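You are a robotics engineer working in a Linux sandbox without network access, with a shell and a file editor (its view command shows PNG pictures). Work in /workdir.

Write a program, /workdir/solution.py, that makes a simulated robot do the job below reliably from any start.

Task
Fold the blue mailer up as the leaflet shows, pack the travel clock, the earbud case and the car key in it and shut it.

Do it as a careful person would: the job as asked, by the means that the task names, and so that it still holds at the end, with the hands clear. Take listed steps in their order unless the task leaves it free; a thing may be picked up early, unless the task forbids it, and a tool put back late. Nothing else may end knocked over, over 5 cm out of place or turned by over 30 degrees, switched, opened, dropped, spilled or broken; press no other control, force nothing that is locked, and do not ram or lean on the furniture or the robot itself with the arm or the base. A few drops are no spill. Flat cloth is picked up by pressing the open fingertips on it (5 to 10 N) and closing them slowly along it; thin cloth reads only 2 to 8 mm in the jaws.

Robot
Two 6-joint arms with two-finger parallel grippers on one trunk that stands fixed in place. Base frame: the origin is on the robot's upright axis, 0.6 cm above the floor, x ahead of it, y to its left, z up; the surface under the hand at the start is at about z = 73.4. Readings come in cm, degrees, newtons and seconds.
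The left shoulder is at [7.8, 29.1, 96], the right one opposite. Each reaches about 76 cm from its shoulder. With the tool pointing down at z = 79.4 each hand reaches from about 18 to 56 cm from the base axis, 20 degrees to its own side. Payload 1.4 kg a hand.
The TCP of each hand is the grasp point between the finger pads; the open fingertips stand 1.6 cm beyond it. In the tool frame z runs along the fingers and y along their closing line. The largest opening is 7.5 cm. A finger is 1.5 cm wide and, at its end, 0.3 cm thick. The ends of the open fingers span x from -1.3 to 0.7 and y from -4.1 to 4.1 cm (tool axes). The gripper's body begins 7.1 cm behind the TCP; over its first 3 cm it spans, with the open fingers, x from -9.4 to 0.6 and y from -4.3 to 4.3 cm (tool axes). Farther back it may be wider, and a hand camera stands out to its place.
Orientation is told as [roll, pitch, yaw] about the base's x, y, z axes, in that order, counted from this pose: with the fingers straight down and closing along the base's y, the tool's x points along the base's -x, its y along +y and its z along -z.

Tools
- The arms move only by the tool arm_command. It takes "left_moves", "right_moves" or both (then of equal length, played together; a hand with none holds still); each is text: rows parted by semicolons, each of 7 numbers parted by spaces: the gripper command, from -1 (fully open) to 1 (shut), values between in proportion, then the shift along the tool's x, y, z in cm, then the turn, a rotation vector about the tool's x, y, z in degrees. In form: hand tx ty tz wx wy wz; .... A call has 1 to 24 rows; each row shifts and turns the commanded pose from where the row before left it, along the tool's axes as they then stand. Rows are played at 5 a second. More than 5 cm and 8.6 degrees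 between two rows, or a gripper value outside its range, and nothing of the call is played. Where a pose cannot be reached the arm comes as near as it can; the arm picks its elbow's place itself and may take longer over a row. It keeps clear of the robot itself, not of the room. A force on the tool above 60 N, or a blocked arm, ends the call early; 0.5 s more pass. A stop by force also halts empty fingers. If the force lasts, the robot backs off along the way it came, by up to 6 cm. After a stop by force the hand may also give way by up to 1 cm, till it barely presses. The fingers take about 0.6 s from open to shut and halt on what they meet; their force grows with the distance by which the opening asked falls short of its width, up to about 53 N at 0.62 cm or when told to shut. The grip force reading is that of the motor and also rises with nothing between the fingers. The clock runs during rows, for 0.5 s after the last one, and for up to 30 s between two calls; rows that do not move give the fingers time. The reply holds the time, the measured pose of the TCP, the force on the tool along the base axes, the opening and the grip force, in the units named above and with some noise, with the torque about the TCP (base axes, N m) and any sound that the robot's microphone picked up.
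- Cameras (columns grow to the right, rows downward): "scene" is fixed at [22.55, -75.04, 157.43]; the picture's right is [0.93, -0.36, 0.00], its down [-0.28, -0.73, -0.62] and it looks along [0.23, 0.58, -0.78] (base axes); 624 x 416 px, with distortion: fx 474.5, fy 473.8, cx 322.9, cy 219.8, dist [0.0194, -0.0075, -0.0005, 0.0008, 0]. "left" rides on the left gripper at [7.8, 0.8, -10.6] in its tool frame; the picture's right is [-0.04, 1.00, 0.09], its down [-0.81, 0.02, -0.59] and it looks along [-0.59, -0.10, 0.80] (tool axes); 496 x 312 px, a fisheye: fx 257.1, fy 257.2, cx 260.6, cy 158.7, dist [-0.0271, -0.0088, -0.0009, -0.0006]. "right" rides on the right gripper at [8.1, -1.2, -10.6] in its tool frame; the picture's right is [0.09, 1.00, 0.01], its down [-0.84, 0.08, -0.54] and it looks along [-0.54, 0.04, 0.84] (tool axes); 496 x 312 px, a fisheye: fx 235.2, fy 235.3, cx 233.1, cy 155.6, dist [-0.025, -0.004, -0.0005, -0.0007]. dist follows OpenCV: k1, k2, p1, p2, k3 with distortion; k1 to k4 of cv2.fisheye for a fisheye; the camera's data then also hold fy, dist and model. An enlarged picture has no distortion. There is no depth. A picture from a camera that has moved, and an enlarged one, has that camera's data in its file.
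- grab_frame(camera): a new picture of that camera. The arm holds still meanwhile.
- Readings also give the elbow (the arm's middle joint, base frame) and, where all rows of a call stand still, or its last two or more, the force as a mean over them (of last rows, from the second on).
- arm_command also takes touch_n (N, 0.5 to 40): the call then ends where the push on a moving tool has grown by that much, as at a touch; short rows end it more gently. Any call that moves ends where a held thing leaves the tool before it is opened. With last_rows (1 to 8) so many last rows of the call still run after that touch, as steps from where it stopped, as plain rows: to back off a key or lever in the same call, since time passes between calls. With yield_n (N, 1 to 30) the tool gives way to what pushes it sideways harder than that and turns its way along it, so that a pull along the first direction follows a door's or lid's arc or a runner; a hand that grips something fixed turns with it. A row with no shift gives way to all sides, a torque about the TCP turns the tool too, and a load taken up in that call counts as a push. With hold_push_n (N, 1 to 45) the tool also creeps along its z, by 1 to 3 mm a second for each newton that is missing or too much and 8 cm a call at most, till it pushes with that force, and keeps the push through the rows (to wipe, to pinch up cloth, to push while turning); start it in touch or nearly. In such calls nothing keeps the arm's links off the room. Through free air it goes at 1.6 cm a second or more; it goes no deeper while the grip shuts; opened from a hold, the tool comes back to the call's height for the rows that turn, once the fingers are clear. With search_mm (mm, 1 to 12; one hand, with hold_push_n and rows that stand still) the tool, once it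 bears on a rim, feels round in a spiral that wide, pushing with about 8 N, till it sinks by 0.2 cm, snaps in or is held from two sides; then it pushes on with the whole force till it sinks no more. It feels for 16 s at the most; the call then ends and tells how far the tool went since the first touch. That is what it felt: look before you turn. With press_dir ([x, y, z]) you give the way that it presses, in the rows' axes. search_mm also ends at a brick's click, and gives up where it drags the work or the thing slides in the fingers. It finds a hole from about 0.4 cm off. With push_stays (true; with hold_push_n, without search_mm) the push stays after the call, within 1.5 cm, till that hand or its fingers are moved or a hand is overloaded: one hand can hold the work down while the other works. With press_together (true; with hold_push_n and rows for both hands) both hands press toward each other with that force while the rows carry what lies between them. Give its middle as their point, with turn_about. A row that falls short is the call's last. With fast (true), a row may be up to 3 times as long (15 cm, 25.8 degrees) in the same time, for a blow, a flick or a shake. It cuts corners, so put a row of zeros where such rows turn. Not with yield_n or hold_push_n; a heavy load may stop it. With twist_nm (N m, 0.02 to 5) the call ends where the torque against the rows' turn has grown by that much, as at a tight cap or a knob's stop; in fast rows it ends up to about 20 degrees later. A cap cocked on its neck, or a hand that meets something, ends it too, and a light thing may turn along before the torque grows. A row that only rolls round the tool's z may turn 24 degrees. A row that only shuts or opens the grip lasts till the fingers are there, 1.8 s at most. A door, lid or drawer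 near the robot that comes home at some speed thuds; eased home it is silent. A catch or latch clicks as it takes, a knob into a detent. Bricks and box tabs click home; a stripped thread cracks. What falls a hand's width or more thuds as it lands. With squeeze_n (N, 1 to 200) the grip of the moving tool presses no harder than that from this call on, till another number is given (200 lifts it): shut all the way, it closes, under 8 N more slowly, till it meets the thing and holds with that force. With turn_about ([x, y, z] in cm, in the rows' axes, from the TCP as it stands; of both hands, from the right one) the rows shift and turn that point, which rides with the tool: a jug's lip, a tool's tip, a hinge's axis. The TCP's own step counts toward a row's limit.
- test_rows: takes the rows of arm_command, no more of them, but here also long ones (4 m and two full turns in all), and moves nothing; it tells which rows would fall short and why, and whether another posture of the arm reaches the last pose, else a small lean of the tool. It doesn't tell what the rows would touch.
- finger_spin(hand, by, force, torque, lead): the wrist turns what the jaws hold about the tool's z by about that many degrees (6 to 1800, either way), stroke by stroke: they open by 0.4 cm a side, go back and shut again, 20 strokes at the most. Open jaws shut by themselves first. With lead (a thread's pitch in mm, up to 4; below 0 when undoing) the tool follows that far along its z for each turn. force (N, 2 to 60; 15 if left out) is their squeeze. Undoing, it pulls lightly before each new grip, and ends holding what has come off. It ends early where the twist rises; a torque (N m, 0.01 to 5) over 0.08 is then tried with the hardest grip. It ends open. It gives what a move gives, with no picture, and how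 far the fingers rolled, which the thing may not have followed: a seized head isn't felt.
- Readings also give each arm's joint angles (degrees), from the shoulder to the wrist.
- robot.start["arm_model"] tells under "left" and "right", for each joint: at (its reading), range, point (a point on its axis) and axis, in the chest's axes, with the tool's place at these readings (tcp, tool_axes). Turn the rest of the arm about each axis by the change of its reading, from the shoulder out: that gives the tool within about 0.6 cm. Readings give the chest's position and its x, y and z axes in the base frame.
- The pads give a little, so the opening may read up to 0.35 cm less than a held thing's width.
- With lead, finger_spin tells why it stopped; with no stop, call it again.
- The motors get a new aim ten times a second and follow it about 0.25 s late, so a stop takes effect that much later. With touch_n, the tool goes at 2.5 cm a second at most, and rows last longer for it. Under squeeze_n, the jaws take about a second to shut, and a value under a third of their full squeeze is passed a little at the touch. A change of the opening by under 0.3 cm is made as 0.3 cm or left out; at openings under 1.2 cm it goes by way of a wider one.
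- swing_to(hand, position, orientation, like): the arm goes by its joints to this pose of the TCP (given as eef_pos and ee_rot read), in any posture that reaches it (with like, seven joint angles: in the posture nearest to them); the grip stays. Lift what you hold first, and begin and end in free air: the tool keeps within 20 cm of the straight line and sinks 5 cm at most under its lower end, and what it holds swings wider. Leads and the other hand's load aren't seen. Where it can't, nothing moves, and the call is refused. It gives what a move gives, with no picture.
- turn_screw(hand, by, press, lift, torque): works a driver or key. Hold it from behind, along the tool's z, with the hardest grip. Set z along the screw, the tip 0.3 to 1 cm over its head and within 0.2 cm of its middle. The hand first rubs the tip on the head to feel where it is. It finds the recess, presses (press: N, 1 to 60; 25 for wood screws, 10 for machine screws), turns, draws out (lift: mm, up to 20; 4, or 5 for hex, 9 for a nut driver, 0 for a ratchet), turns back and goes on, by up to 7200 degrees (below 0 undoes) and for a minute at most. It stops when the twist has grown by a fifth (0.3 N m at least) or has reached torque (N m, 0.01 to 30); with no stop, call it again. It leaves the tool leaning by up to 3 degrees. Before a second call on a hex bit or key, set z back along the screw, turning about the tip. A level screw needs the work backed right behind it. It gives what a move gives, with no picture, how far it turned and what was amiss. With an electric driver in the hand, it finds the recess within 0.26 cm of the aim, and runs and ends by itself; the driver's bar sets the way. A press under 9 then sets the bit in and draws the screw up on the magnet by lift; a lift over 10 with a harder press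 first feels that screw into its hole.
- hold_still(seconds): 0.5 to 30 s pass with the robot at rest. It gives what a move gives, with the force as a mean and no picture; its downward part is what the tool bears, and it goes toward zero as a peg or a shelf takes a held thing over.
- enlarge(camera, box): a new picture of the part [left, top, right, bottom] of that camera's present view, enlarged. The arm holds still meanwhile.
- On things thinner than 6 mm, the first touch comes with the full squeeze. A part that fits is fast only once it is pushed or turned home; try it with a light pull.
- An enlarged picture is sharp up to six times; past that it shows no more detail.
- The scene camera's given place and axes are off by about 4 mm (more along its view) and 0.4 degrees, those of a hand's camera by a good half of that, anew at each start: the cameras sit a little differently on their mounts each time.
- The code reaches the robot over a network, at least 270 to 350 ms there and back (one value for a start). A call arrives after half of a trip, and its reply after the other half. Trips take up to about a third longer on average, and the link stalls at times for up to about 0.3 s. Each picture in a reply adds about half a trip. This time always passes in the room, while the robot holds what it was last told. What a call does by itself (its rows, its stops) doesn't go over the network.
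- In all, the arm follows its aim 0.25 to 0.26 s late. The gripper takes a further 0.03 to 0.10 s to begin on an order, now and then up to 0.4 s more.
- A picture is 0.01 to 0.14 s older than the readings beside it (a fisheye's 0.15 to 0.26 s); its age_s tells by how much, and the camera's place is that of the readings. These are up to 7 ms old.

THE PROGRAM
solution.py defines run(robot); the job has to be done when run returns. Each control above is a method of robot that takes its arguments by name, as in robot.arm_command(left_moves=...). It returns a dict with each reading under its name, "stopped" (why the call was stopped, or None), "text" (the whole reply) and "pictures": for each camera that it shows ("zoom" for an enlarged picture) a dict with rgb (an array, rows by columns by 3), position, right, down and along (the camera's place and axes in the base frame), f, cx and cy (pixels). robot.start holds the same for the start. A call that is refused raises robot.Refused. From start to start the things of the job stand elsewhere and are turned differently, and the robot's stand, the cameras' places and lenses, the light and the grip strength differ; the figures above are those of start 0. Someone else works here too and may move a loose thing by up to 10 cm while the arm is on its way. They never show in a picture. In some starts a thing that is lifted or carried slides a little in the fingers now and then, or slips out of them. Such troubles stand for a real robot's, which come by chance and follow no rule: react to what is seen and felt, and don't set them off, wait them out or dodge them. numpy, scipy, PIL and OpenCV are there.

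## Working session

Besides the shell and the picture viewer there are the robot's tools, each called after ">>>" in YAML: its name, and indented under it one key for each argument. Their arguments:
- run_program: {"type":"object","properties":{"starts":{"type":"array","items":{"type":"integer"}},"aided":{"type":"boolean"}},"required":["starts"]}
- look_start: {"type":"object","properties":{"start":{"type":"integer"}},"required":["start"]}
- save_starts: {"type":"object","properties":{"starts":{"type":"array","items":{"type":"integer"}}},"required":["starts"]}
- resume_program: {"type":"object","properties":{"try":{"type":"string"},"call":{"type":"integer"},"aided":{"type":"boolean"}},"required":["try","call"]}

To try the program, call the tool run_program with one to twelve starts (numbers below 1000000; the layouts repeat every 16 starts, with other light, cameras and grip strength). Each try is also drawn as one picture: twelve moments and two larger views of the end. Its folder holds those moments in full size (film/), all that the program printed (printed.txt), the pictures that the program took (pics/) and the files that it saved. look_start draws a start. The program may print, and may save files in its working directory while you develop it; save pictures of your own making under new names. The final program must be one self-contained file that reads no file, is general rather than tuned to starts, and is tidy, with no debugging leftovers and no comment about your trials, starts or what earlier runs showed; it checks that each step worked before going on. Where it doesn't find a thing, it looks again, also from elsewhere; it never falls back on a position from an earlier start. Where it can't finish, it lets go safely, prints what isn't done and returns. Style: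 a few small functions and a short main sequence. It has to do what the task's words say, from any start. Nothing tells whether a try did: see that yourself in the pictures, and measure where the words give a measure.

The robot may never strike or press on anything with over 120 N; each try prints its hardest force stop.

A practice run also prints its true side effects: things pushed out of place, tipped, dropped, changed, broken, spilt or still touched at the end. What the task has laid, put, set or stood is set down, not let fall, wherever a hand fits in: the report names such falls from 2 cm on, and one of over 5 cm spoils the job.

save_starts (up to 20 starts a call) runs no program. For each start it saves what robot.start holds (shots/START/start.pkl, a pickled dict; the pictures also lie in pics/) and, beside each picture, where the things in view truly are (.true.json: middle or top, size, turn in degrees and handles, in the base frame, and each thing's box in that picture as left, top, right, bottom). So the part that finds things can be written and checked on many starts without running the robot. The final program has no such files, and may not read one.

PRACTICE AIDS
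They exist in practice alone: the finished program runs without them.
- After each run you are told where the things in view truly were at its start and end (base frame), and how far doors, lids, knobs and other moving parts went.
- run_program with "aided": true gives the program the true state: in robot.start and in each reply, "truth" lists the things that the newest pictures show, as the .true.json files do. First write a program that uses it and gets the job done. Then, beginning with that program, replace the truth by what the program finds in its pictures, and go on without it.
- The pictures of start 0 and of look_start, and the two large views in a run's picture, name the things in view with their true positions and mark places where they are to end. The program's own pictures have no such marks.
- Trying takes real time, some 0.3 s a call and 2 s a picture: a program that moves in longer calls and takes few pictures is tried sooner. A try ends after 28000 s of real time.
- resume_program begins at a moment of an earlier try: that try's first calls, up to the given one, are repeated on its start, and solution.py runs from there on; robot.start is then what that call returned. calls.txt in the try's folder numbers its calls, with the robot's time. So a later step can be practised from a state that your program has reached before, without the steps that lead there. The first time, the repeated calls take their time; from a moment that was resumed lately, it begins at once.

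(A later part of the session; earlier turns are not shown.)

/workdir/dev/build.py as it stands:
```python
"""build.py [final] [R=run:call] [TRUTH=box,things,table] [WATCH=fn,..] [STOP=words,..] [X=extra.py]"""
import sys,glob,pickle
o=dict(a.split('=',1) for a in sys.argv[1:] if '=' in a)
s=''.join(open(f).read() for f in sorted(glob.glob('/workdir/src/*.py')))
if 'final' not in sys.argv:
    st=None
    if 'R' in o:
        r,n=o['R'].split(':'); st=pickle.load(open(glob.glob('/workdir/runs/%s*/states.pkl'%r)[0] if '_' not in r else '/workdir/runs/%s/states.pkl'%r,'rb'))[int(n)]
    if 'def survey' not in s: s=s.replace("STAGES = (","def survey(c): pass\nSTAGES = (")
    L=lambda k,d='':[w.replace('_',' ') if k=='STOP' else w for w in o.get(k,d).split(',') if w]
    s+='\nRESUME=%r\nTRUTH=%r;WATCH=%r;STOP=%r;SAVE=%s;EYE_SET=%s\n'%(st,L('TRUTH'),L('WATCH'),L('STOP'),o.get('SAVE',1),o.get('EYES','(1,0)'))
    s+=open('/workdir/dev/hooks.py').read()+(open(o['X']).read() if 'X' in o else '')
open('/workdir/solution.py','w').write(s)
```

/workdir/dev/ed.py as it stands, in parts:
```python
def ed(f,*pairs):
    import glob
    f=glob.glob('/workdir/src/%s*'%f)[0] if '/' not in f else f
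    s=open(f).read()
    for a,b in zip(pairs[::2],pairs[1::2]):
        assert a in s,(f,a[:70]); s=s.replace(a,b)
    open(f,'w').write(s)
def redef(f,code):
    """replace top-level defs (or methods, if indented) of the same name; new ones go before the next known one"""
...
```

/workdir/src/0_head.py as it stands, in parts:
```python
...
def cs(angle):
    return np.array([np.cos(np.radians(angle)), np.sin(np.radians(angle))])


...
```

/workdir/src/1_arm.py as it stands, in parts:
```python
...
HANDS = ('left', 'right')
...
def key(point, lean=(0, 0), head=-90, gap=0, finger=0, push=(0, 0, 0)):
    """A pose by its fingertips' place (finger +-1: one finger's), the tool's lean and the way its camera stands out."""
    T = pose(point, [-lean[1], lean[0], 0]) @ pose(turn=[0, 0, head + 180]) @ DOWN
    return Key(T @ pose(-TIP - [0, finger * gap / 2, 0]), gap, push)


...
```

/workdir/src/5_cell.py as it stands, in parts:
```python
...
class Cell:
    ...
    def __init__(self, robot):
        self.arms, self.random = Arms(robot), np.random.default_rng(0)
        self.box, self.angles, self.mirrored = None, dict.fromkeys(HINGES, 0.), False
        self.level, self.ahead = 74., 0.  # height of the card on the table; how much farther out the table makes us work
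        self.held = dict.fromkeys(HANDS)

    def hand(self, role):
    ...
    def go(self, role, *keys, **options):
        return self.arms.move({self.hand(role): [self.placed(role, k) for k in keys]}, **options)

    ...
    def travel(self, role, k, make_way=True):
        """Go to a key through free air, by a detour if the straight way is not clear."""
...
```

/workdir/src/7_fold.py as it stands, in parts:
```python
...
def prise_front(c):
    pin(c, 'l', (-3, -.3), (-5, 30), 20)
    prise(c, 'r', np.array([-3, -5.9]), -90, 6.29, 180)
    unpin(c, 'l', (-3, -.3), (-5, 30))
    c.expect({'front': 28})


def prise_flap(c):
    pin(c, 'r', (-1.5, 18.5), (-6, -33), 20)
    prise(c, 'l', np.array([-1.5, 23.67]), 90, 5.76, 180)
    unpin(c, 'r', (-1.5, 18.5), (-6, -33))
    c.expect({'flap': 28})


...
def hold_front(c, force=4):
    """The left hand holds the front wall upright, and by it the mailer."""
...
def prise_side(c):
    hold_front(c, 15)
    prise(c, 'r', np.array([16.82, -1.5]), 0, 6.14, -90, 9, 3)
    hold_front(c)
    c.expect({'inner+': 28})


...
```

```bash
cd /workdir && cat dev/e1.py dev/e2.py dev/ed.py dev/L.py dev/dry2.py; tail -40 solution.py; ls runs | tail -8; du -sh runs; df -h /workdir | tail -1
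```

```text
def run(robot):
    x = X(robot); x.look('start'); t = x.tool
    lev = lambda z, a, gap=7.5: (t([-3, -5.3, z], [0, -cs(a)[1], -cs(a)[0]], [-1, 0, 0], (-.3, gap / 2, 1.6)), 1 - gap / 3.75)
    x.go('left', [lev(12, -2.3), lev(1, -2.3)], wait=2)
    x.go('left', [lev(-.6, -2.3)], wait=2, say='down'); x.look('down', 50, (-3, -9, 0), ['left'])
    x.go('left', [lev(-.6, -2.3, 7), lev(-.6, -2.3, 6.5)], wait=4, say='close'); x.look('close', 50, (-3, -9, 0), ['left'])
    for a in (5, 12, 20, 28):
        x.go('left', [lev(-.8, a, 6.5)], turn=2, say='a%d' % a); x.look(a, 50, (-3, -9, 0), ['left'])
    x.go('left', [lev(-.8, 28), lev(1, 28), lev(6, 10)]); x.look('rel', 50, (-3, -9, 0), ['left'])
    x.go('left', t([-20, 0, 12], [0, 0, -1], [0, -1, 0]))
    hook = lambda u, z, k=.1: t([u, 0, z], [-k, 0, -1], [0, -1, 0], (-.3, -1.5, 1.6))
    x.go('right', [hook(23.6, 10), hook(23.6, 1), hook(23.6, -.3)], g=.2, wait=2)
    hold = lambda z: t([7, 0, z], [.9, 0, -1], [0, -1, 0], TIP)
    x.go('left', [hold(15), hold(2)], g=1, wait=2)
    x.go('left', [hold(0), mk([1, 0, 0]) @ hold(-1.5)], wait=2)
    x.go('right', [hook(23, 0), hook(21.6, 0)], wait=2, say='in')
    for a in (5, 10, 20, 30, 45):
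        c, s = cs(a); x.go('right', hook(9.8 + 13.1 * c - 1.5, 13.1 * s, .1 + a / 100), step=.3, say='a%d' % a); x.look(a, 70, (15, 0, 3), ['right'] * (a in (10, 45)))
    x.go('right', [hook(26, 10)]); x.look('released', 70, (15, 0, 3), ['right'])
def run(robot):
    x = X(robot); x.look('start'); t = x.tool
    def lev(z, a, gap=7.5, u=9.): return (t([u, -8.8, z], [cs(a)[1], 0, -cs(a)[0]], [0, -1, 0], (-.3, max(gap, 5.8) / 2, 1.6)), min(1, 1 - gap / 3.75))
    L = lambda tag: x.look(tag, 50, (10, -8, 2), ['right'])
    def fork(a, r):
        c, s = cs(a); C, S = cs(np.clip(a - 5, 30, 55)); return t([9.48 + r * c, -9., r * s], [-C, -.35, -S], [0, -1, 0], (-.3, -3.75, 1.6))
    x.go('right', mk([0, 8, 0]) @ fork(25, 26), g=-1)
    x.go('left', [lev(14, -2.3), lev(1, -2.3)], wait=2)
    x.go('left', [lev(-.6, -2.3)], wait=2)
    x.go('left', [lev(-.6, -2.3, g) for g in (7, 6.5, 5.6)], wait=4, say='c')
    for a in (15, 25, 35): x.go('left', [lev(-.9, a, 5.6)], turn=3, say='a'); L(a)
    x.go('left', [lev(-.8, 35, 6.5), lev(-.8, 35, 6.5), lev(1, 35, 6.5), lev(6, 35)]); L('rel')
    if x.ang['rfe'] < 10: return
    hold = lambda z: t([-7, -8.8, z], [1.2, 0, -1], [0, -1, 0], TIP)
    x.go('left', [hold(6), hold(1), hold(-1)], g=1, wait=2)
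    for a in (70, 90, 110, 125, 140):
        a0 = x.ang['rfe'] - 8
        if a == 70: x.go('right', [fork(a0, 7), fork(a0, 4)], wait=1)
        x.go('right', [fork(b, 4) for b in np.linspace(a0, a, 12)], wait=1, say='f'); L(a)
        x.go('right', [fork(b, 4) for b in np.linspace(a, a * .35, 12)], wait=1); L('rel')
        if a == 110:
            robot.hold_still(seconds=30); L('30s')
            for _ in range(3): robot.hold_still(seconds=30)
            L('120s')
def ed(f,*pairs):
    import glob
    f=glob.glob('/workdir/src/%s*'%f)[0] if '/' not in f else f
    s=open(f).read()
    for a,b in zip(pairs[::2],pairs[1::2]):
        assert a in s,(f,a[:70]); s=s.replace(a,b)
    open(f,'w').write(s)
def redef(f,code):
    """replace top-level defs (or methods, if indented) of the same name; new ones go before the next known one"""
    import glob,re
    f=glob.glob('/workdir/src/%s*'%f)[0] if '/' not in f else f
    s=open(f).read(); code=code.strip('\n'); ind=re.match(' *',code).group(); gap='\n\n' if ind else '\n\n\n'; pend=''
    for part in re.split(r'\n+(?=%s(?:def|class) )'%ind,code):
        name=re.match(r' *((?:def|class) \w+)',part).group(1)
        m=re.search(r'^%s%s[(:].*\n(?:(?:%s .*)?\n)*'%(ind,name,ind),s,re.M)
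        if not m: pend+=part+gap; continue
        tail=m.group()[len(m.group().rstrip('\n')):]; s=s[:m.start()]+pend+part+tail+s[m.end():]; pend=''
    open(f,'w').write(s+pend)
def undef(f,*names):
    import glob,re
    f=glob.glob('/workdir/src/%s*'%f)[0]; s=open(f).read()
    for n in names:
        s,k=re.subn(r'^(?:def|class) %s[(:].*\n(?:(?: .*)?\n)*'%n,'',s,flags=re.M); assert k==1,n
    open(f,'w').write(s)
import glob,pickle,sys,time,json,os
sys.path.insert(0,'/workdir/dev')
def survey(c): pass
for _f in sorted(glob.glob('/workdir/src/*.py')): exec(compile(open(_f).read(),_f,'exec'))
np.set_printoptions(suppress=True,linewidth=200,precision=2)
from PIL import Image
def mkpic(camera,data,hands,error=None):
    class A:
        class robot:
            grab_frame=staticmethod(lambda camera:{'pictures':{camera:data}})
        read=staticmethod(lambda h:hands[h][0]); gap=staticmethod(lambda h:hands[h][1])
    A.error=error or {'left':np.zeros(24),'right':np.zeros(24),'scene':np.zeros(6)}
    return Picture(A,camera)
def armsof(r):
    class R: start=r
    return Arms(R)
def picof(r,camera):
    a=armsof(r); return mkpic(camera,r['pictures'][camera],{h:(a.read(h),a.gap(h)) for h in HANDS})
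def show(ims,cols=4,out='/workdir/pics/a.png'):
    H=max(i.shape[0] for i in ims); W=max(i.shape[1] for i in ims); O=np.zeros((H*-(-len(ims)//cols),W*cols,3),'u1')
    for k,i in enumerate(ims): i=np.clip(i,0,255); O[k//cols*H:,k%cols*W:][:i.shape[0],:i.shape[1]]=i if i.ndim==3 else i[...,None]
    Image.fromarray(O).save(out)
"""kinematic dry run of the whole sequence: perfect arms, looks believe the expectations"""
from L import *
import util as U, traceback
def dry(i,stages=slice(2,None),err=None,verbose=False,jit=0):
    s=U.start(i); T=U.truth(i); worst={}
    class R:
        start=s
        def arm_command(_,**k):
            r=dict(c.arms.reply,text='',stopped=None,heard='click, click'); rows={h:[np.array(x.split(),float) for x in k[h+'_moves'].split(';')] for h in HANDS if h+'_moves' in k}
            f=[f.name for f in traceback.extract_stack() if f.filename.endswith(('7_fold.py','8_pack.py'))] or ['look']; tag=f[0]+('/t' if any(f.name=='travel' for f in traceback.extract_stack()) else '')
            for j in range(len(list(rows.values())[0])):
                for h in rows:
                    v=rows[h][j]; assert np.linalg.norm(v[1:4])<5 and np.linalg.norm(v[4:])<8.6; P[h]=P[h]@pose(v[1:4],v[4:]); G[h]=3.75*(1-v[0])
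                B=[balls(h,P[h],G[h]) for h in HANDS]; w=np.array([min(margin(h,P[h]) for h in rows),min(map(room_to_chest,B)),room_between(*B)]); worst[tag]=np.minimum(worst.get(tag,99),w); N[1]+=1
            for h in HANDS: r[h+'_eef_pos']=P[h][:3,3]; r[h+'_ee_rot']=Rotation.from_matrix((P[h]@DOWN)[:3,:3]).as_euler('xyz',degrees=True); r[h+'_finger_gap']=G[h]
            N[0]+=1; return r
    c=Cell(R()); P={h:c.arms.read(h) for h in HANDS}; G=dict.fromkeys(HANDS,7.5); N=[0,0]; rng=np.random.default_rng(i)
    if err:
        for h in HANDS: c.arms.error[h][:6]=rng.normal(0,err,6)*[.5,.7,.7,1.3,1,1]
    c.box=U.boxpose(T); c.level=c.box[2,3]; c.things={n:Thing(n,np.array(T[n]['centre'][:2]),T[n]['yaw']+90) for n in WIDTHS}
    class Tb:
        edge=33 if i%16 in(7,11) else 22
        def depth(s,p): return np.minimum(np.real(p)-s.edge,np.minimum(50-np.imag(p),60+np.imag(p)))
    c.table=Tb(); c.ahead=max(0,Tb.edge-30); log=[]
    def look(*a,**k):
        for h in sorted(HANDS,key=lambda h:-c.arms.pose(h)[2,3]):
            if not c.held[h]: c.stand_by(h)
        if jit and not any(c.held.values()): c.box=c.box@pose([*rng.normal(0,jit*.3,2),0],[0,0,rng.normal(0,jit)])
        log.append((*c.box[:2,3].round(),round(yaw_of(c.box))))
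    c.look=look
    def cg(role,what,*a): c.held[c.hand(role)]=what
    c.check_grip=cg; import L; L.look_closely=lambda *a:None; t=time.time(); cnt={}
    for n in('shove','put_aside','face_robot'):
        def f(c,*a,n=n,g=ORIG.setdefault(n,getattr(L,n))): cnt[n]=cnt.get(n,0)+1; return g(c,*a)
        setattr(L,n,f)
    try:
        for w,f in STAGES[stages]: f(c)
    except Stuck as e: print('STUCK',w,e)
    print(i,'calls,rows',N,'%.0fs'%(time.time()-t),cnt,{k:v.round(1).tolist() for k,v in worst.items() if v[0]<3.5 or v[1]<1.5 or v[2]<1.5})
    if verbose: print(np.array(log).tolist())
ORIG={}
if __name__=='__main__':
    for i in sys.argv[1:]: dry(int(i))
        if 'things' in TRUTH: Picture(c.arms, hand); _true_things(c, _true_state())
        else: _closely(c, name, hand)
    finally:
        t = _true_state(); _dump('close ' + name, c, before, t)
        if t and name in t['things']:
            v = t['things'][name]; e = c.things[name].place - v[0][:2], turn_between(c.things[name], Thing(name, 0, v[1]))
            if np.abs(e[0]).max() > .4 or abs(e[1]) > 6: _say('   ERR', name, *e)
def _stage(i, f):
    def g(c):
        if i >= _D.stage: _D.stage = i; {calibrate: _dcal, _survey: _dsurvey}.get(f, f)(c)
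    return g
STAGES = tuple((w, _stage(i, f)) for i, (w, f) in enumerate(STAGES))
_run = run; _cinit = Cell.__init__
def _ci(c, robot):
    if RESUME:
        d, e = pickle.loads(zlib.decompress(RESUME)); robot.start = d['arms']['reply']
    _cinit(c, robot); _D.c = c
    if RESUME:
        _restore(c, d)
        for k, v in e.items(): setattr(_D, k, v)
Cell.__init__ = _ci
def run(robot):
    try: main(Cell(_Robot(robot))) if 'main' in globals() else _run(_Robot(robot))
    except SystemExit: print('dev stop')
    except Exception as e: print(repr(e), [(f.name, f.line[:60]) for f in traceback.extract_tb(e.__traceback__)[-4:]])
    print('calls', _D.n, 'cpu %.0f' % _time.process_time(), 'clock', _D.c.arms.reply.get('clock'))
def peek(c,tag=''):
    _D.since=_D.n; c.overview(); t=_true_state(); r=c.arms.reply
    print(tag,numbers(inv(c.box)@t['box'])[[0,1,2,5]].round(1),' '.join('%s=%.0f'%(_SH(n),a) for n,a in sorted(t['angles'].items()) if abs(a-_D.last.get(n,0))>.5),*[(apply(inv(c.box)@c.arms.pose(h),TIP).round(1).tolist(),r[h+'_ft_force']) for h in HANDS])
def main(c):
    def tr(role,hinge,out,length,push,lift):
        way=cs(out); head=180
        def at(far, z, along=0, up=0): return key([*(hinge + far * way), z], 7 * way, head, 4, np.sign(cs(head - 90) @ way), [*along * way, up])
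        c.travel(role, at(length + .5, 6)); c.go(role, at(length + .5, 1), wait=1)
        c.go(role, *[at(length + .5, -.15, 0, -7)] * 2, *[at(length, -.15, -p, -f) for p,f in np.linspace((6,7),(push,5),5)], step=.5, wait=1); peek(c,'edge')
        k=lambda a:at(*(length * cs(a) - [0, .15]), *(lift * min(1, a / 20) * cs(a + 90) - push * cs(a)))
        for a in (0,5,12,20,35,50,65): c.go(role,k(a),step=.7); peek(c,a)
        c.go(role, at(*(length + 2.5) * cs(45)), at(length + 2, 9)); peek(c,'rest')
    pin(c,'l',(-3,-.3),(-5,30),32); tr('r',np.array([-3,-5.9]),-90,6.29,15,5); unpin(c,'l',(-3,-.3),(-5,30)); c.look((0,))
    pin(c, 'r', (-1.5, 18.5), (-6, -33), 32); tr('l',np.array([-1.5,23.67]),90,5.76,12,5); unpin(c,'r', (-1.5, 18.5), (-6, -33)); c.look((0,))
058_start8
059_start8
060_start8
061_start8
062_start8
064_start14
064_start9
065_start9
696M	runs
/dev/vda        252G  2.1G   80G   3% /
```

```bash
cd /workdir/dev && cat > /tmp/p.py <<'EOF'
from ed import *
redef('7_', '''
def prise(c, role, hinge, out, length, head, push, lift=5):
    """Bend a flat panel up: a fingertip presses on its cut edge and takes it along by friction."""
    way = cs(out)

    def at(far, z, along=0, up=0):
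        return key([*(hinge + far * way), z], 7 * way, head, 4, np.sign(cs(head - 90) @ way), [*along * way, up])
    c.travel(role, at(length + .5, 6))
    c.go(role, at(length + .5, 1), wait=1)
    c.go(role, *[at(length + .5, -.15, 0, -7)] * 2, *[at(length, -.15, *-f) for f in np.linspace((6, 7), (push, 5), 5)], step=.5, wait=1)
    c.go(role, *[at(*(length * cs(a) - [0, .15]), *(lift * min(1, a / 20) * cs(a + 90) - push * cs(a)))
                 for a in 65 * np.linspace(0, 1, 20) ** 2], wait=1)
    c.go(role, at(*(length + 2.5) * cs(45)), at(length + 2, 9))
''')
ed('7_', "(-5, 30), 20)","(-5, 30), 32)", "(-6, -33), 20)","(-6, -33), 32)","-90, 6.29, 180)","-90, 6.29, 180, 15)","90, 5.76, 180)","90, 5.76, 180, 13)","6.14, -90, 9, 3)","6.14, -90, 12, 3)","hold_front(c, 15)","hold_front(c, 20)")
ed('5_', "        self.held = dict.fromkeys(HANDS)\n", "        self.held, self.grasp = dict.fromkeys(HANDS), None\n        self.scene, self.table, self.things = None, None, {}\n")
EOF
python3 - < /tmp/p.py && python3 build.py TRUTH=box,things,table WATCH=roll_side,shut,crease_back,fold_wing R=065_start9:275
```

```text
(no output)
```

>>> resume_program:
  try: "065_start9"
  call: 275
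  aided: true

```text
start 9: the program ran to its end; ended at 633 s after 90 calls; force stops 0; side effects: none; picture: runs/066_start9/film.png
truly, at the start (base frame, cm): blue mailer middle [45.7, -8.9, 74.5], turned -32.0 degrees; travel clock middle [33.7, 18.9, 75.3], turned 125.0 degrees; blue mailer inside top [45.9, -8.6, 74.7], turned -32.0 degrees; earbud case middle [45.5, 25.3, 75.5], turned 83.0 degrees; car key middle [28.8, -40.8, 75.2], turned -50.0 degrees; blue mailer front wall middle [40.9, -16.5, 74.5], turned to 0.0 degrees (shut 90.0, open 0.0); blue mailer left front ear middle [30.7, -10.0, 74.5], turned to -0.0 degrees (shut 90.0, open 0.0); blue mailer left inner wall middle [28.9, 1.7, 74.5], turned to 0.0 degrees (shut 90.0, open 0.0); blue mailer left wall top middle [31.8, -0.1, 74.5], turned to 0.0 degrees (shut 90.0, open 0.0); blue mailer left outer wall middle [34.7, -2.0, 74.5], turned to -0.0 degrees (shut 90.0, open 0.0); blue mailer right front ear middle [51.2, -22.9, 74.5], turned to -0.0 degrees (shut 90.0, open 0.0); blue mailer left back ear middle [40.2, 5.1, 74.5], turned to 0.0 degrees (shut 90.0, open 0.0); blue mailer right outer wall middle [56.7, -15.8, 74.5], turned to -0.0 degrees (shut 90.0, open 0.0); blue mailer left lid wing middle [46.0, 12.2, 74.5], turned to 0.0 degrees (shut 90.0, open 0.0); blue mailer back wall middle [50.6, -1.2, 74.5], turned to -0.0 degrees (shut 90.0, open 0.0); blue mailer right wall top middle [59.7, -17.7, 74.5], turned to 0.0 degrees (shut 90.0, open 0.0)
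truly, at the end (base frame, cm): blue mailer middle [31.1, -23.6, 74.5], turned -41.0 degrees; travel clock middle [38.6, 41.6, 75.3], turned 110.0 degrees; blue mailer inside top [31.4, -23.3, 74.7], turned -41.0 degrees; earbud case middle [48.8, 38.1, 75.5], turned 114.0 degrees; car key middle [28.8, -40.8, 75.2], turned -50.0 degrees; blue mailer tuck flap middle [40.5, -13.0, 93.3], turned to 3.5 degrees (shut 90.0, open 0.0); blue mailer lid middle [38.3, -15.4, 85.5], turned to 1.1 degrees (shut 90.0, open 0.0); blue mailer left lid wing middle [30.0, -8.2, 85.6], turned to 1.1 degrees (shut 90.0, open 0.0); blue mailer right lid wing middle [46.6, -22.7, 85.5], turned to 0.1 degrees (shut 90.0, open 0.0); blue mailer back wall middle [35.9, -18.2, 77.4], turned to 64.9 degrees (shut 90.0, open 0.0); blue mailer left back ear middle [26.8, -10.2, 77.3], turned to 0.1 degrees (shut 90.0, open 0.0); blue mailer front wall middle [25.4, -30.1, 75.9], turned to 27.0 degrees (shut 90.0, open 0.0); blue mailer left outer wall middle [21.4, -15.0, 74.5], turned to 0.0 degrees (shut 90.0, open 0.0); blue mailer left front ear middle [16.3, -22.1, 75.9], turned to -0.0 degrees (shut 90.0, open 0.0); blue mailer right back ear middle [45.0, -26.2, 77.3], turned to 0.0 degrees (shut 90.0, open 0.0); blue mailer left wall top middle [18.7, -12.7, 74.5], turned to -0.0 degrees (shut 90.0, open 0.0)
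truly, parts that move: blue mailer front wall turns from 90 (shut) to 0 (open) degrees: 0 at the start, 0 to 59.4 on the way, 27 at the end; blue mailer left front ear turns from 90 (shut) to 0 (open) degrees: -0 at the start, -0 to -0 on the way, -0 at the end; blue mailer left inner wall turns from 90 (shut) to 0 (open) degrees: 0 at the start, 0 to 0 on the way, -0 at the end; blue mailer left wall top turns from 90 (shut) to 0 (open) degrees: 0 at the start, 0 to 0 on the way, -0 at the end; blue mailer left outer wall turns from 90 (shut) to 0 (open) degrees: -0 at the start, -0 to 0.2 on the way, 0 at the end; blue mailer right front ear turns from 90 (shut) to 0 (open) degrees: -0 at the start, -0 to 0.1 on the way, 0 at the end; blue mailer left back ear turns from 90 (shut) to 0 (open) degrees: 0 at the start, 0 to 0.1 on the way, 0.1 at the end; blue mailer right outer wall turns from 90 (shut) to 0 (open) degrees: -0 at the start, -0 to 0.3 on the way, 0 at the end
raise back wall   #284 (38.2 -1.3 6) flap=32
raise back wall   #299 (38.2 -1.1 6) B=54 flap=4
crease back wall   #318 (36.9 -13.9 -20) B=62
   !! #325  ['the left forearm leant on something, up to 21 N']
crease back wall   #337 (30.7 -23.4 -41) B=65
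   !! #340  ["right hand out of reach, approached as far as the arm can: row 2 (row 2: the arm would meet the robot's body; short by 2.5 cm and 1.0 degrees)"]
To crease the back wall: the arm fell short
crease back wall   #351 (30.7 -23.4 -41) 
   !! #354  ["right hand out of reach, approached as far as the arm can: row 2 (row 2: the arm would meet the robot's body; short by 2.6 cm and 1.0 degrees)"]
To crease the back wall: the arm fell short
crease back wall   #365 (30.7 -23.4 -41) 
Stopped: could not crease the back wall. Not done: raise the front and back walls; fold the ears in; lock the side walls; pack the three things; shut the lid.
calls 365 cpu 2 clock 631.6
```

```bash
cd /workdir && head -32 runs/066_start9/detail.txt; grep -n "def crease_back" -A22 dev/ops.py
```

```text
STEP raise back wall
#277 pinch l tip [-1.  26.2  1.7] lag [-0.1 -0.1  0.2 -0.5  0.5  0.4] F [0.3, -0.6, 0.8] gap 0.22 
#278 carry left tip [-5.4 26.6  1.9] lag [-0.1 -0.   0.  -0.2  0.2 -0.1] F [0.5, 0.5, -1.4] gap 0.19 
LOOK   #284 (38.2 -1.3 6) flap=32
#286 pin r tip [-2.1 -3.3 -0. ] lag [ 0.8  2.1  2.4  8.2 -0.3  0.6] F [2.6, -2.8, 19.7] gap 0.0 
#288 raise_back l tip [-1.  -2.2 18.9] lag [-0.4  1.3 -0.1  2.9  0.7 -0.1] F [-3.1, 4.1, -2.0] gap 0.22 
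#289 raise_back l tip [-0.9 17.5 24.1] lag [ 0.1  0.2 -0.1  0.1  0.3  0.5] F [-0.6, 0.1, -1.8] gap 6.04 
#290 leave_base r tip [ -1.9 -18.    7. ] lag [ 0.1 -0.   0.   0.   0.2 -0.1] F [-0.6, 0.6, -0.2] gap 0.0 
LOOK   #299 (38.2 -1.1 6) B=54 flap=4
STEP crease back wall
#302 pin r tip [-2.2 -3.3 -0.1] lag [ 0.8  2.1  2.4  8.4 -0.5  0.7] F [2.2, -0.8, 17.6] gap 0.0 
#304 crease_back l tip [-2.2  3.2  4.3] lag [-0.2  0.6  0.1  0.9  0.2 -0.3] F [-1.6, 4.0, 2.4] gap 0.0  | [-0.   0.   0.   0.1] t0 B=125
#305 leave_base r tip [ -2.  -18.    6.9] lag [ 0.  -0.  -0.  -0.1  0.2 -0.3] F [-1.0, 1.2, 0.6] gap 0.0 
#307 crease_back l tip [-2.4  1.7 -0. ] lag [-0.   0.   0.3 -0.4  0.3 -0.1] F [-2.0, 1.8, 2.1] gap 0.0  | [ -2.6 -12.6   0.  -25.9] t0 B=76 lid=2
#309 crease_back l tip [-2.  16.4  7.9] lag [-0.  -0.   0.  -0.   0.2  0.4] F [0.1, -1.1, -1.7] gap 0.0  | [ -2.6 -12.6   0.  -25.9] t0 B=62
LOOK   #318 (36.9 -13.9 -20) B=62
STEP crease back wall
#321 pin r tip [-2.2 -3.2 -0.1] lag [ 1.6  1.7  2.1  7.3 -3.9  1.1] F [0.9, -0.8, 17.8] gap 0.0 
#323 crease_back l tip [-2.   3.2  4.4] lag [ 0.2  0.6  0.2  0.6 -0.6 -0.2] F [-0.7, 3.1, 2.3] gap 0.0  | [ 0.  -0.   0.  -0.1] t0 B=124
#324 leave_base r tip [ -2.1 -18.1   6.9] lag [-0.1 -0.  -0.1 -0.1  0.2 -0.3] F [-0.2, 1.2, -0.8] gap 0.0 
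#326 crease_back l tip [-2.4  1.  -0.2] lag [ 0.6 -0.5  1.2 -1.7 -0.7 -0. ] F [3.2, 0.9, 15.3] gap 0.0  | [ -2.5 -11.1   0.  -21.2] t0 B=76 lid=3
#328 crease_back l tip [-1.9 16.4  7.7] lag [ 0.1 -0.  -0.1 -0.   0.4  0.2] F [1.4, 0.0, -0.9] gap 0.0  | [ -2.5 -11.1   0.  -21.2] t0 B=65
LOOK   #337 (30.7 -23.4 -41) B=65
STEP crease back wall
#340 pin r tip [-1.9 -3.   4.7] lag [ 0.  0.  0.  0. -0.  0.] F [-0.2, 0.3, 0.3] gap 0.0 
#341 let_go right tip [-2.2 -4.4  6.1] lag [-0.   0.  -0.1  0.1  0.2  0.3] F [0.2, 0.2, -0.8] gap 0.0 
#342 let_go left tip [-2.  12.8  5. ] lag [-0.   0.1 -0.1  0.2  0.3 -0.1] F [0.4, -1.6, -0.5] gap 0.0 
LOOK   #351 (30.7 -23.4 -41) 
STEP crease back wall
#354 pin r tip [-2.  -3.   4.7] lag [ 0.  0.  0. -0.  0. -0.] F [0.0, 0.1, 1.5] gap 0.0 
#355 let_go right tip [-2.2 -4.3  6.1] lag [-0.   0.  -0.2  0.1 -0.1  0.1] F [1.1, 0.5, -1.1] gap 0.0 
#356 let_go left tip [-2.  12.8  5.2] lag [ 0.   0.1 -0.   0.1  0.   0. ] F [1.6, -1.5, 0.2] gap 0.0 
```

View /workdir/runs/066_start9/film.png

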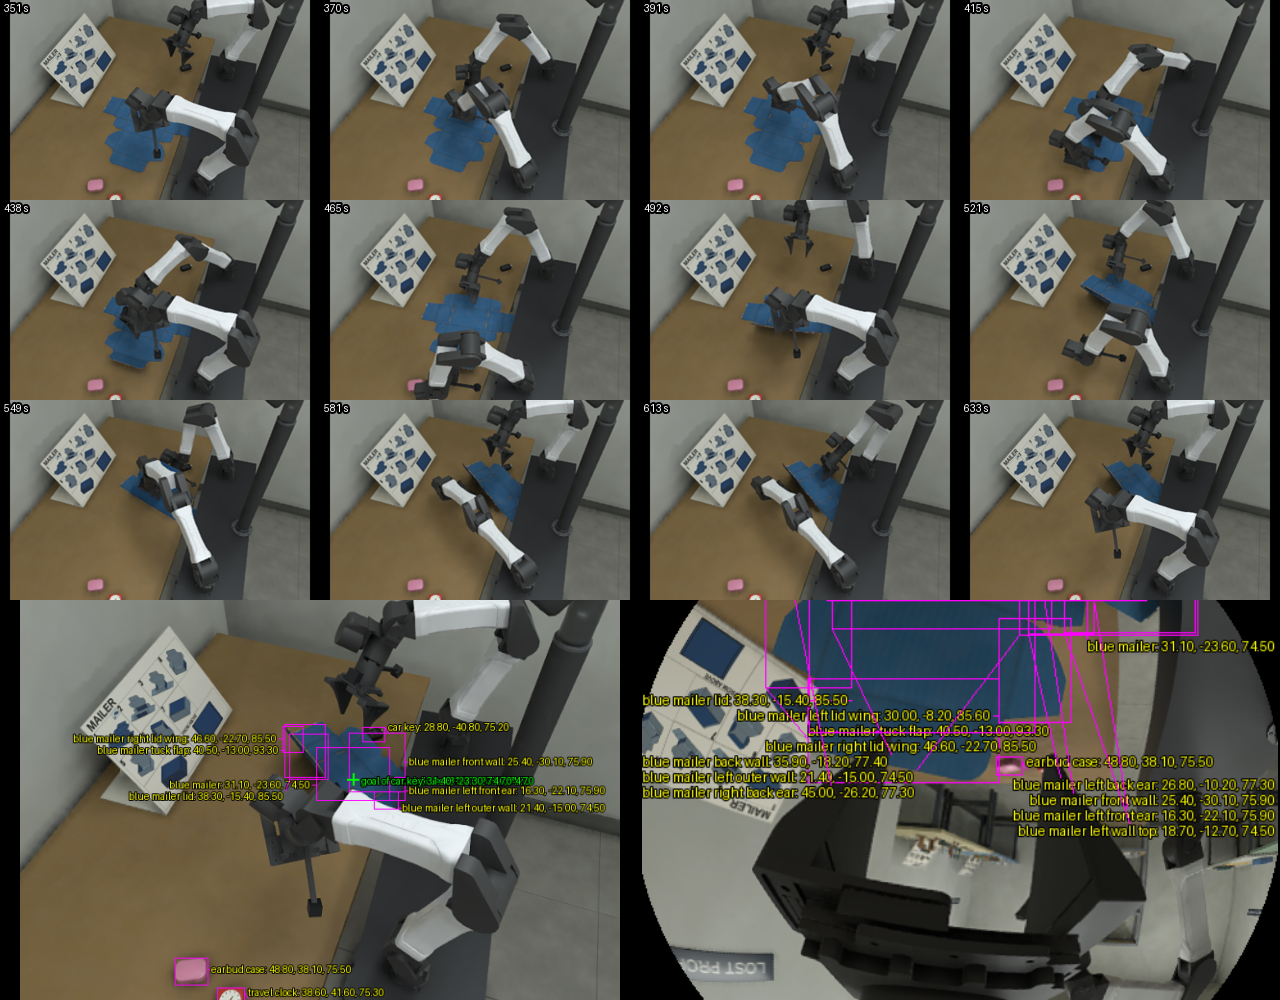

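```bash
cd /workdir && grep -n "^def " dev/ops.py; sed -n 1,75p dev/ops.py
```

```text
4:def fold(name, **ang):
7:def on(T, k): return (T @ k[0],) + tuple(k[1:])
8:def hold(x, c, p, lean, head, F=20):
11:def lift(x, c, hinge, out, length, head, top=60, lean=7, gap=4, push=8, ft=5):
19:def gripF(f, r=2.5, gap=0, e=None, dv=0, m=0, psi=-26, dz=0): return on(mk([0, dv - 5.9 - r * cs(f)[0], dz + r * cs(f)[1]], rot('x', 90 - (f if e is None else e))) @ mk([-2, 0, 0], rot('y', psi)), key([0, 0, 0], (0, 0), 180, gap)) + ([0, 0, 0, -m, 0, 0],)
20:def front_wall(x, top=148, shift=-8):
28:def carry(x, k, goal, c='r'):
32:def gripL(b, l, e, r=2.5, gap=0, f=None): return key([-1, *([5.9, 0] + 6.31 * cs(b) + 11.46 * cs(b + l) + r * cs(e if f is None else f))], (-5, 90 - e), 185, gap)
33:def take_flap(x):
39:def back_wall(x):
45:def back_wall(x):
51:def back_wall(x):
59:def back_wall(x, held=False):
72:def ang(x, n): return x.ang.get(n if not x.flip or n in ('F', 'B', 'lid', 'flap') else 'lr'[n[0] == 'l'] + n[1:], 0)
73:def ear(x, back, top=145):
82:def gripI(o, e, r=2.5, gap=0, f=None): return on(mk([0, -1.5, 0]) @ mk(np.insert([9.83, 0] + 6.99 * cs(o) + r * cs(e if f is None else f), 1, 0), rot('y', 90 - e)), key([0, 0, 0], (0, -12), -90, gap))
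83:def raise_side(x):
89:def roll(x):
98:def nudge(x, w, top=90):
103:def unhold(x, c='l', p=(-3, 0), lean=(-22, -15), head=-135): x.go(**{c: [key([*p, z], lean, head) for z in (0, 0, 1, 13)]})
104:def kear(z, gap, F=0): return key([10.4, 0, z], (25, 0), 180, gap, tip=(-3.2, -.25)) + ([0, 0, -F],)
105:def press_ears(x):
110:def back_wall(x, top=118):
115:def press_back(x):
123:def front_wall(x):
131:def holdF(f, r=3, gap=0, dz=.2, F=0): return on(mk([0, -5.9 - r * cs(f)[0], dz + r * cs(f)[1]], rot('x', 90 - f)) @ mk([-6, 0, 0], rot('y', -30)), key([0, 0, 0], (0, 0), 180, gap)) + ([0, 0, -F],)
132:def turn_front(x):
137:def front_wall(x):
145:def holdF(f, r=3, gap=0, dz=.2, F=0): return on(mk([0, -5.9 - r * cs(f)[0], dz + r * cs(f)[1]], rot('x', 90 - f)) @ mk([-5, 0, 0], rot('y', -22)), key([0, 0, 0], (0, 0), 180, gap)) + ([0, 0, -F],)
146:def turn_front(x):
151:def ear(x, back, top=152):
160:def gripI(o, e, r=2.5, gap=0, f=None): return on(mk([0, -1.5, 0]) @ mk(np.insert([9.83, 0] + 6.99 * cs(o) + r * cs(e if f is None else f), 1, 0), rot('y', 90 - e)), key([0, 0, 0], (0, -15), -90, gap))
161:def raise_side(x):
166:def nudge(x):
170:def holdF2(f, r=3, gap=0, dz=0, F=0): return on(mk([0, -5.9 - r * cs(f)[0], dz + r * cs(f)[1]], rot('x', 90 - f)) @ mk([-6, 0, 0], rot('y', -36)), key([0, 0, 0], (0, 0), 180, gap)) + ([0, 0, -F],)
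172:def ear(x, back, top=152):
181:def holdF2(f, r=3, gap=0, dz=0, F=0, e=None): return on(mk([0, -5.9 - r * cs(f)[0], dz + r * cs(f)[1]], rot('x', 90 - (e or f))) @ mk([-6, 0, 0], rot('y', -36)), key([0, 0, 0], (0, 0), 180, gap)) + ([0, 0, -F],)
183:def nudge(x):
187:def roll(x):
196:def roll(x, at=False):
207:def roll(x, tmax=78, at=False):
216:def click(x):
221:def holdS(z=3, g=0, F=0): return key([-9.48, -1.5, z], (0, -28), -90, g) + ([0, 0, -F],)
222:def holdS(z=3, g=0, F=0): return key([-9.48, -3.5, z], (0, -12), -90, g) + ([0, 0, -F],)
223:def holdL(l, gap=0, out=0, B=88): return on(fold('lid', B=B, lid=l) @ inv(fold('B', B=90)), key([5.2 + .87 * out, 5.75, 13.6 + .5 * out], (60, 0), 180, gap))
224:def wing(x, B=88):
233:def holdL(l, gap=0, out=0, B=88): return on(fold('lid', B=B, lid=l) @ inv(fold('B', B=90)), key([5.8 + .84 * out, 5.75 + .3 * gap, 14.5 + .54 * out], (57, 0), 180, gap))
234:def mir(k): return (FLIP @ k[0] @ MIR,) + tuple(k[1:])
235:def close(x):
250:def holdS2(z=3, g=0, F=0): return key([-9.48, 0, z], (0, -35), -90, g) + ([0, 0, -F],)
251:def gripT(f, gap=0, out=0, l=0): return on(fold('flap', B=88, lid=l, flap=f) @ inv(fold('B', B=90)), key([5.3 + out, 5.9, 20.6], (60, 0), 180, gap))
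252:def flap(x, top=75):
256:def stop(dv=0, out=0): return key([1.5 - out, 6.75 + dv, 2.8 + .3 * out], (-58, 0), -90)
257:def close(x):
271:def close(x, at=False):
286:def flap(x):
290:def stop(dv=0, out=0): return key([1.5 - out, 7.05 + dv, 2.8 + .3 * out], (-58, 0), -90)
291:def close(x):
HINGE = {'F': (None, (0, -5.9), -90), 'B': (None, (0, 5.9), 90), 'lid': ('B', (0, 12.21), 90), 'flap': ('lid', (0, 23.67), 90)}
for n, m, o in (('l', -1, 180), ('r', 1, 0)):
    HINGE.update({n + 'fe': ('F', (9.48 * m, -9), o), n + 'be': ('B', (9.48 * m, 9), o), n + 'o': (None, (9.83 * m, 0), o), n + 't': (n + 'o', (16.12 * m, 0), o), n + 'i': (n + 't', (16.82 * m, 0), o), n + 'w': ('lid', (8.69 * m, 19), o)})
def fold(name, **ang):
    if name is None: return np.eye(4)
    up, p, o = HINGE[name]; return fold(up, **ang) @ about([*p, 0], np.r_[cs(o - 90), 0] * ang.get(name, 0))
def on(T, k): return (T @ k[0],) + tuple(k[1:])
def hold(x, c, p, lean, head, F=20):
    x.go(**{c: [key([*p, z], lean, head) for z in (9, 2, 1, .5)] + [key([*p, .15], lean, head) + ([0, 0, -f],) for f in np.linspace(0, F, 4)]}, wait=1, say='hold'); x.look('held')
    return lambda: x.go(**{c: [key([*p, z], lean, head) for z in (0, 0, 1, 9)]})
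def lift(x, c, hinge, out, length, head, top=60, lean=7, gap=4, push=8, ft=5):
    d = cs(out); f = -1 if cs(head - 90) @ d < 0 else 1; before = dict(x.ang)
    k = lambda r, z, Fr=0, Fz=0: key([*(hinge + r * d), z], lean * d, head, gap, f) + ([*Fr * d, Fz],)
    x.go(**{c: [k(length + .4, 10), k(length + .4, 1)]}, wait=1)
    x.go(**{c: [k(length + .4, -.15, 0, -7)] * 2 + [k(length, -.15, -push, -z) for z in np.linspace(7, 4, 4)]}, step=.5, wait=1, say='edge')
    x.go(**{c: [k(*(length * cs(a) - [0, .15]), *(-push * cs(a) + ft * min(1, a / 30) * cs(a + 90))) for a in np.linspace(0, top, 9)]}, say='top'); x.look('top')
    x.go(**{c: [k(*(length + 2.5) * cs(top - 20)), k(length + 2, 9)]}); x.look('rel')
    assert max(x.ang[n] - before.get(n, 0) for n in x.ang) > 10
def gripF(f, r=2.5, gap=0, e=None, dv=0, m=0, psi=-26, dz=0): return on(mk([0, dv - 5.9 - r * cs(f)[0], dz + r * cs(f)[1]], rot('x', 90 - (f if e is None else e))) @ mk([-2, 0, 0], rot('y', psi)), key([0, 0, 0], (0, 0), 180, gap)) + ([0, 0, 0, -m, 0, 0],)
def front_wall(x, top=148, shift=-8):
    off = hold(x, 'l', (-3, -1.5), (-5, 28), 180); lift(x, 'r', np.array([-3, -5.9]), -90, 6.29, 180, top=65)
    f = x.ang['F']; grip = gripF
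    x.go(r=[grip(40, 11, 3, 45), grip(f + 2, 8, 3, 33), grip(f + 3, 5, 3, 33), grip(f + 4, 2.5, 2, 33), grip(f + 4, 2.5, 0, 33)], step=1.2, wait=3, say='grip'); x.look('grip')
    off(); x.go(l=key([-3, 24, 12], (0, 10), 180))
    x.go(r=[grip(a, dv=shift * (a - 33) / 27) for a in np.linspace(33, 60, 9)], wait=3, say='up'); x.look('up')
    for a0, a1 in ((60, 90), (90, 120), (120, top), (top, 120), (120, 80)):
        x.go(r=[grip(a) for a in np.linspace(a0, a1, 6)], wait=3, say=a1); x.look()
def carry(x, k, goal, c='r'):
    m = FLIP if x.flip else np.eye(4)
    if x.flip: goal = MIR @ goal @ FLIP
    x.go(**{c: [on(m @ inv(x.M) @ interp(x.M, goal, s) @ m, k) for s in np.linspace(0, 1, 9)[1:]]}, step=2, turn=5, wait=1, say='carry'); x.M = goal; x.look('carried')
def gripL(b, l, e, r=2.5, gap=0, f=None): return key([-1, *([5.9, 0] + 6.31 * cs(b) + 11.46 * cs(b + l) + r * cs(e if f is None else f))], (-5, 90 - e), 185, gap)
def take_flap(x):
    x.go(l=key([-3, 36, 12], (0, 15), 180, 4))
    if x.real: off = hold(x, 'r', (-3, 20), (-12, -26), 180); lift(x, 'l', np.array([-3, 23.67]), 90, 5.76, 180, top=65)
    f = x.ang['flap']; g = lambda f, r, gap, e: gripL(0, 0, e, r, gap, f)
    x.go(l=[g(60, 16, 3, 60), g(40, 11, 3, 45), g(f + 2, 7.5, 3, 33), g(f + 3, 5, 3, 33), g(f + 4, 2.5, 2, 33), g(f + 4, 2.5, 0, 33)], step=1.2, wait=3, say='grip'); x.look('grip')
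    if x.real: off()
def back_wall(x):
    off = hold(x, 'r', (-3, 1), (-5, -28), 180, F=14)
    for b0, b1 in ((0, 25), (25, 60), (60, 105)):
        x.go(l=[gripL(b, 0, 33 + .6 * b) for b in np.linspace(b0, b1, 7)], step=2, say=b1); x.look()
    off(); x.go(r=key([-3, -28, 12], (0, -28), 180)); x.look('off')
    x.go(l=[gripL(b, 0, 98) for b in np.linspace(105, 148, 7)], step=2, say='top'); x.look()
def back_wall(x):
    hold(x, 'r', (-3, .5), (-5, -28), 180, F=14)
    for b0, b1 in ((0, 25), (25, 60), (60, 95)):
        x.go(l=[gripL(b, 0, 33 + .35 * b) + ([0, *(1.3 * cs(b + 90) - b / 14 * cs(b))],) for b in np.linspace(b0, b1, 7)], step=2, say=b1); x.look()
    x.go(r=[key([-3, v, z], (-5, -28), 180) for v, z in ((.5, 0), (.5, 1), (-3, 8), (-25, 12))]); x.look('off')
    x.go(l=[on(mk([0, (b - 95) / 12, 0]), gripL(b, 0, b * .8 - 12)) + ([0, -max(0, 115 - b) / 10, -3 - max(0, 115 - b) / 5],) for b in np.linspace(95, 146, 9)], step=2, say='top'); x.look()
def back_wall(x):
    off = hold(x, 'r', (-3, 1.5), (-5, -16), 180, F=16)
    x.go(l=[gripL(b, 0, 33 + .35 * b) + ([0, *(1.3 * cs(b + 90))],) for b in np.linspace(0, 62, 9)], step=2, say='B'); x.look()
    x.go(l=[gripL(b, 0, 33 + .35 * b) for b in (50, 40, 30, 22)]); off(); x.look('rest'); G = lambda *a: gripF(*a, psi=-8)
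    x.go(r=[G(78, 10, 4), G(78, 2.5, 4), G(78)], wait=3, say='grip'); x.go(r=[G(a) for a in (65, 55, 45)]); x.look('F')
    for b0, b1 in ((62, 110), (110, 146)):
        x.go(l=[gripL(b, 0, 28 + .45 * b) + ([0, *(1.3 * cs(b + 90) - [0, 4])],) for b in np.linspace(b0, b1, 7)], step=2, say=b1); x.look()
    return G
def back_wall(x, held=False):
    if not held: hold(x, 'r', (-3, 1.5), (-5, -16), 180, F=16)
    for b0, b1 in ((0, 40), (40, 95)):
        x.go(l=[gripL(b, 0, 33 + .45 * b) + ([0, *(1.3 * cs(b + 90) + 6 * cs(b))],) for b in np.linspace(b0, b1, 9)], step=2, say='B'); x.look()
    x.go(l=[on(mk([0, 0, .5]), gripL(b, 0, 33 + .45 * b)) for b in (85, 70, 60, 48)])
    x.go(r=[key([-3, 1.5, z], (-5, -16), 180) for z in (0, 0, 1, 9)]); x.look('rest'); G = lambda *a: gripF(*a, psi=-8)
    x.go(r=[G(78, 10, 4), G(78, 2.5, 4), G(78)], wait=3, say='grip'); x.go(r=[G(a) for a in (65, 55)]); x.look('F')
    for b0, b1, dv in ((50, 110, 7), (110, 135, 3), (135, 148, 0)):
        S = np.linspace(0, 1, 20); sh = lambda s, z: mk([0, s * dv, z]); B = b0 + S * (b1 - b0)
        x.go(l=[on(sh(s, 1.2), gripL(b, 0, 33 + .5 * b)) + ([0, *(1.3 * cs(b + 90))],) for s, b in zip(S, B)], r=[on(sh(s, .2), G(np.interp(b, [110, 140], [55, 42]))) for s, b in zip(S, B)], step=4, say=b1); x.look()
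    x.go(l=[on(mk([0, 0, .8]), gripL(b, 0, 33 + .5 * b)) for b in np.linspace(140, 80, 7)]); x.look('back')
    x.go(r=[G(a) for a in (55, 65, 78)], l=[gripL(80, 0, 73, 2.5, 6)] * 3 + [gripL(80, 0, 73, 9, 6)]); x.look('free')
    return G
def ang(x, n): return x.ang.get(n if not x.flip or n in ('F', 'B', 'lid', 'flap') else 'lr'[n[0] == 'l'] + n[1:], 0)
def ear(x, back, top=145):
    n, w, m = ('rbe', 'B', 1) if back else ('rfe', 'F', -1)
    def k(a, off=0, up=0):
```

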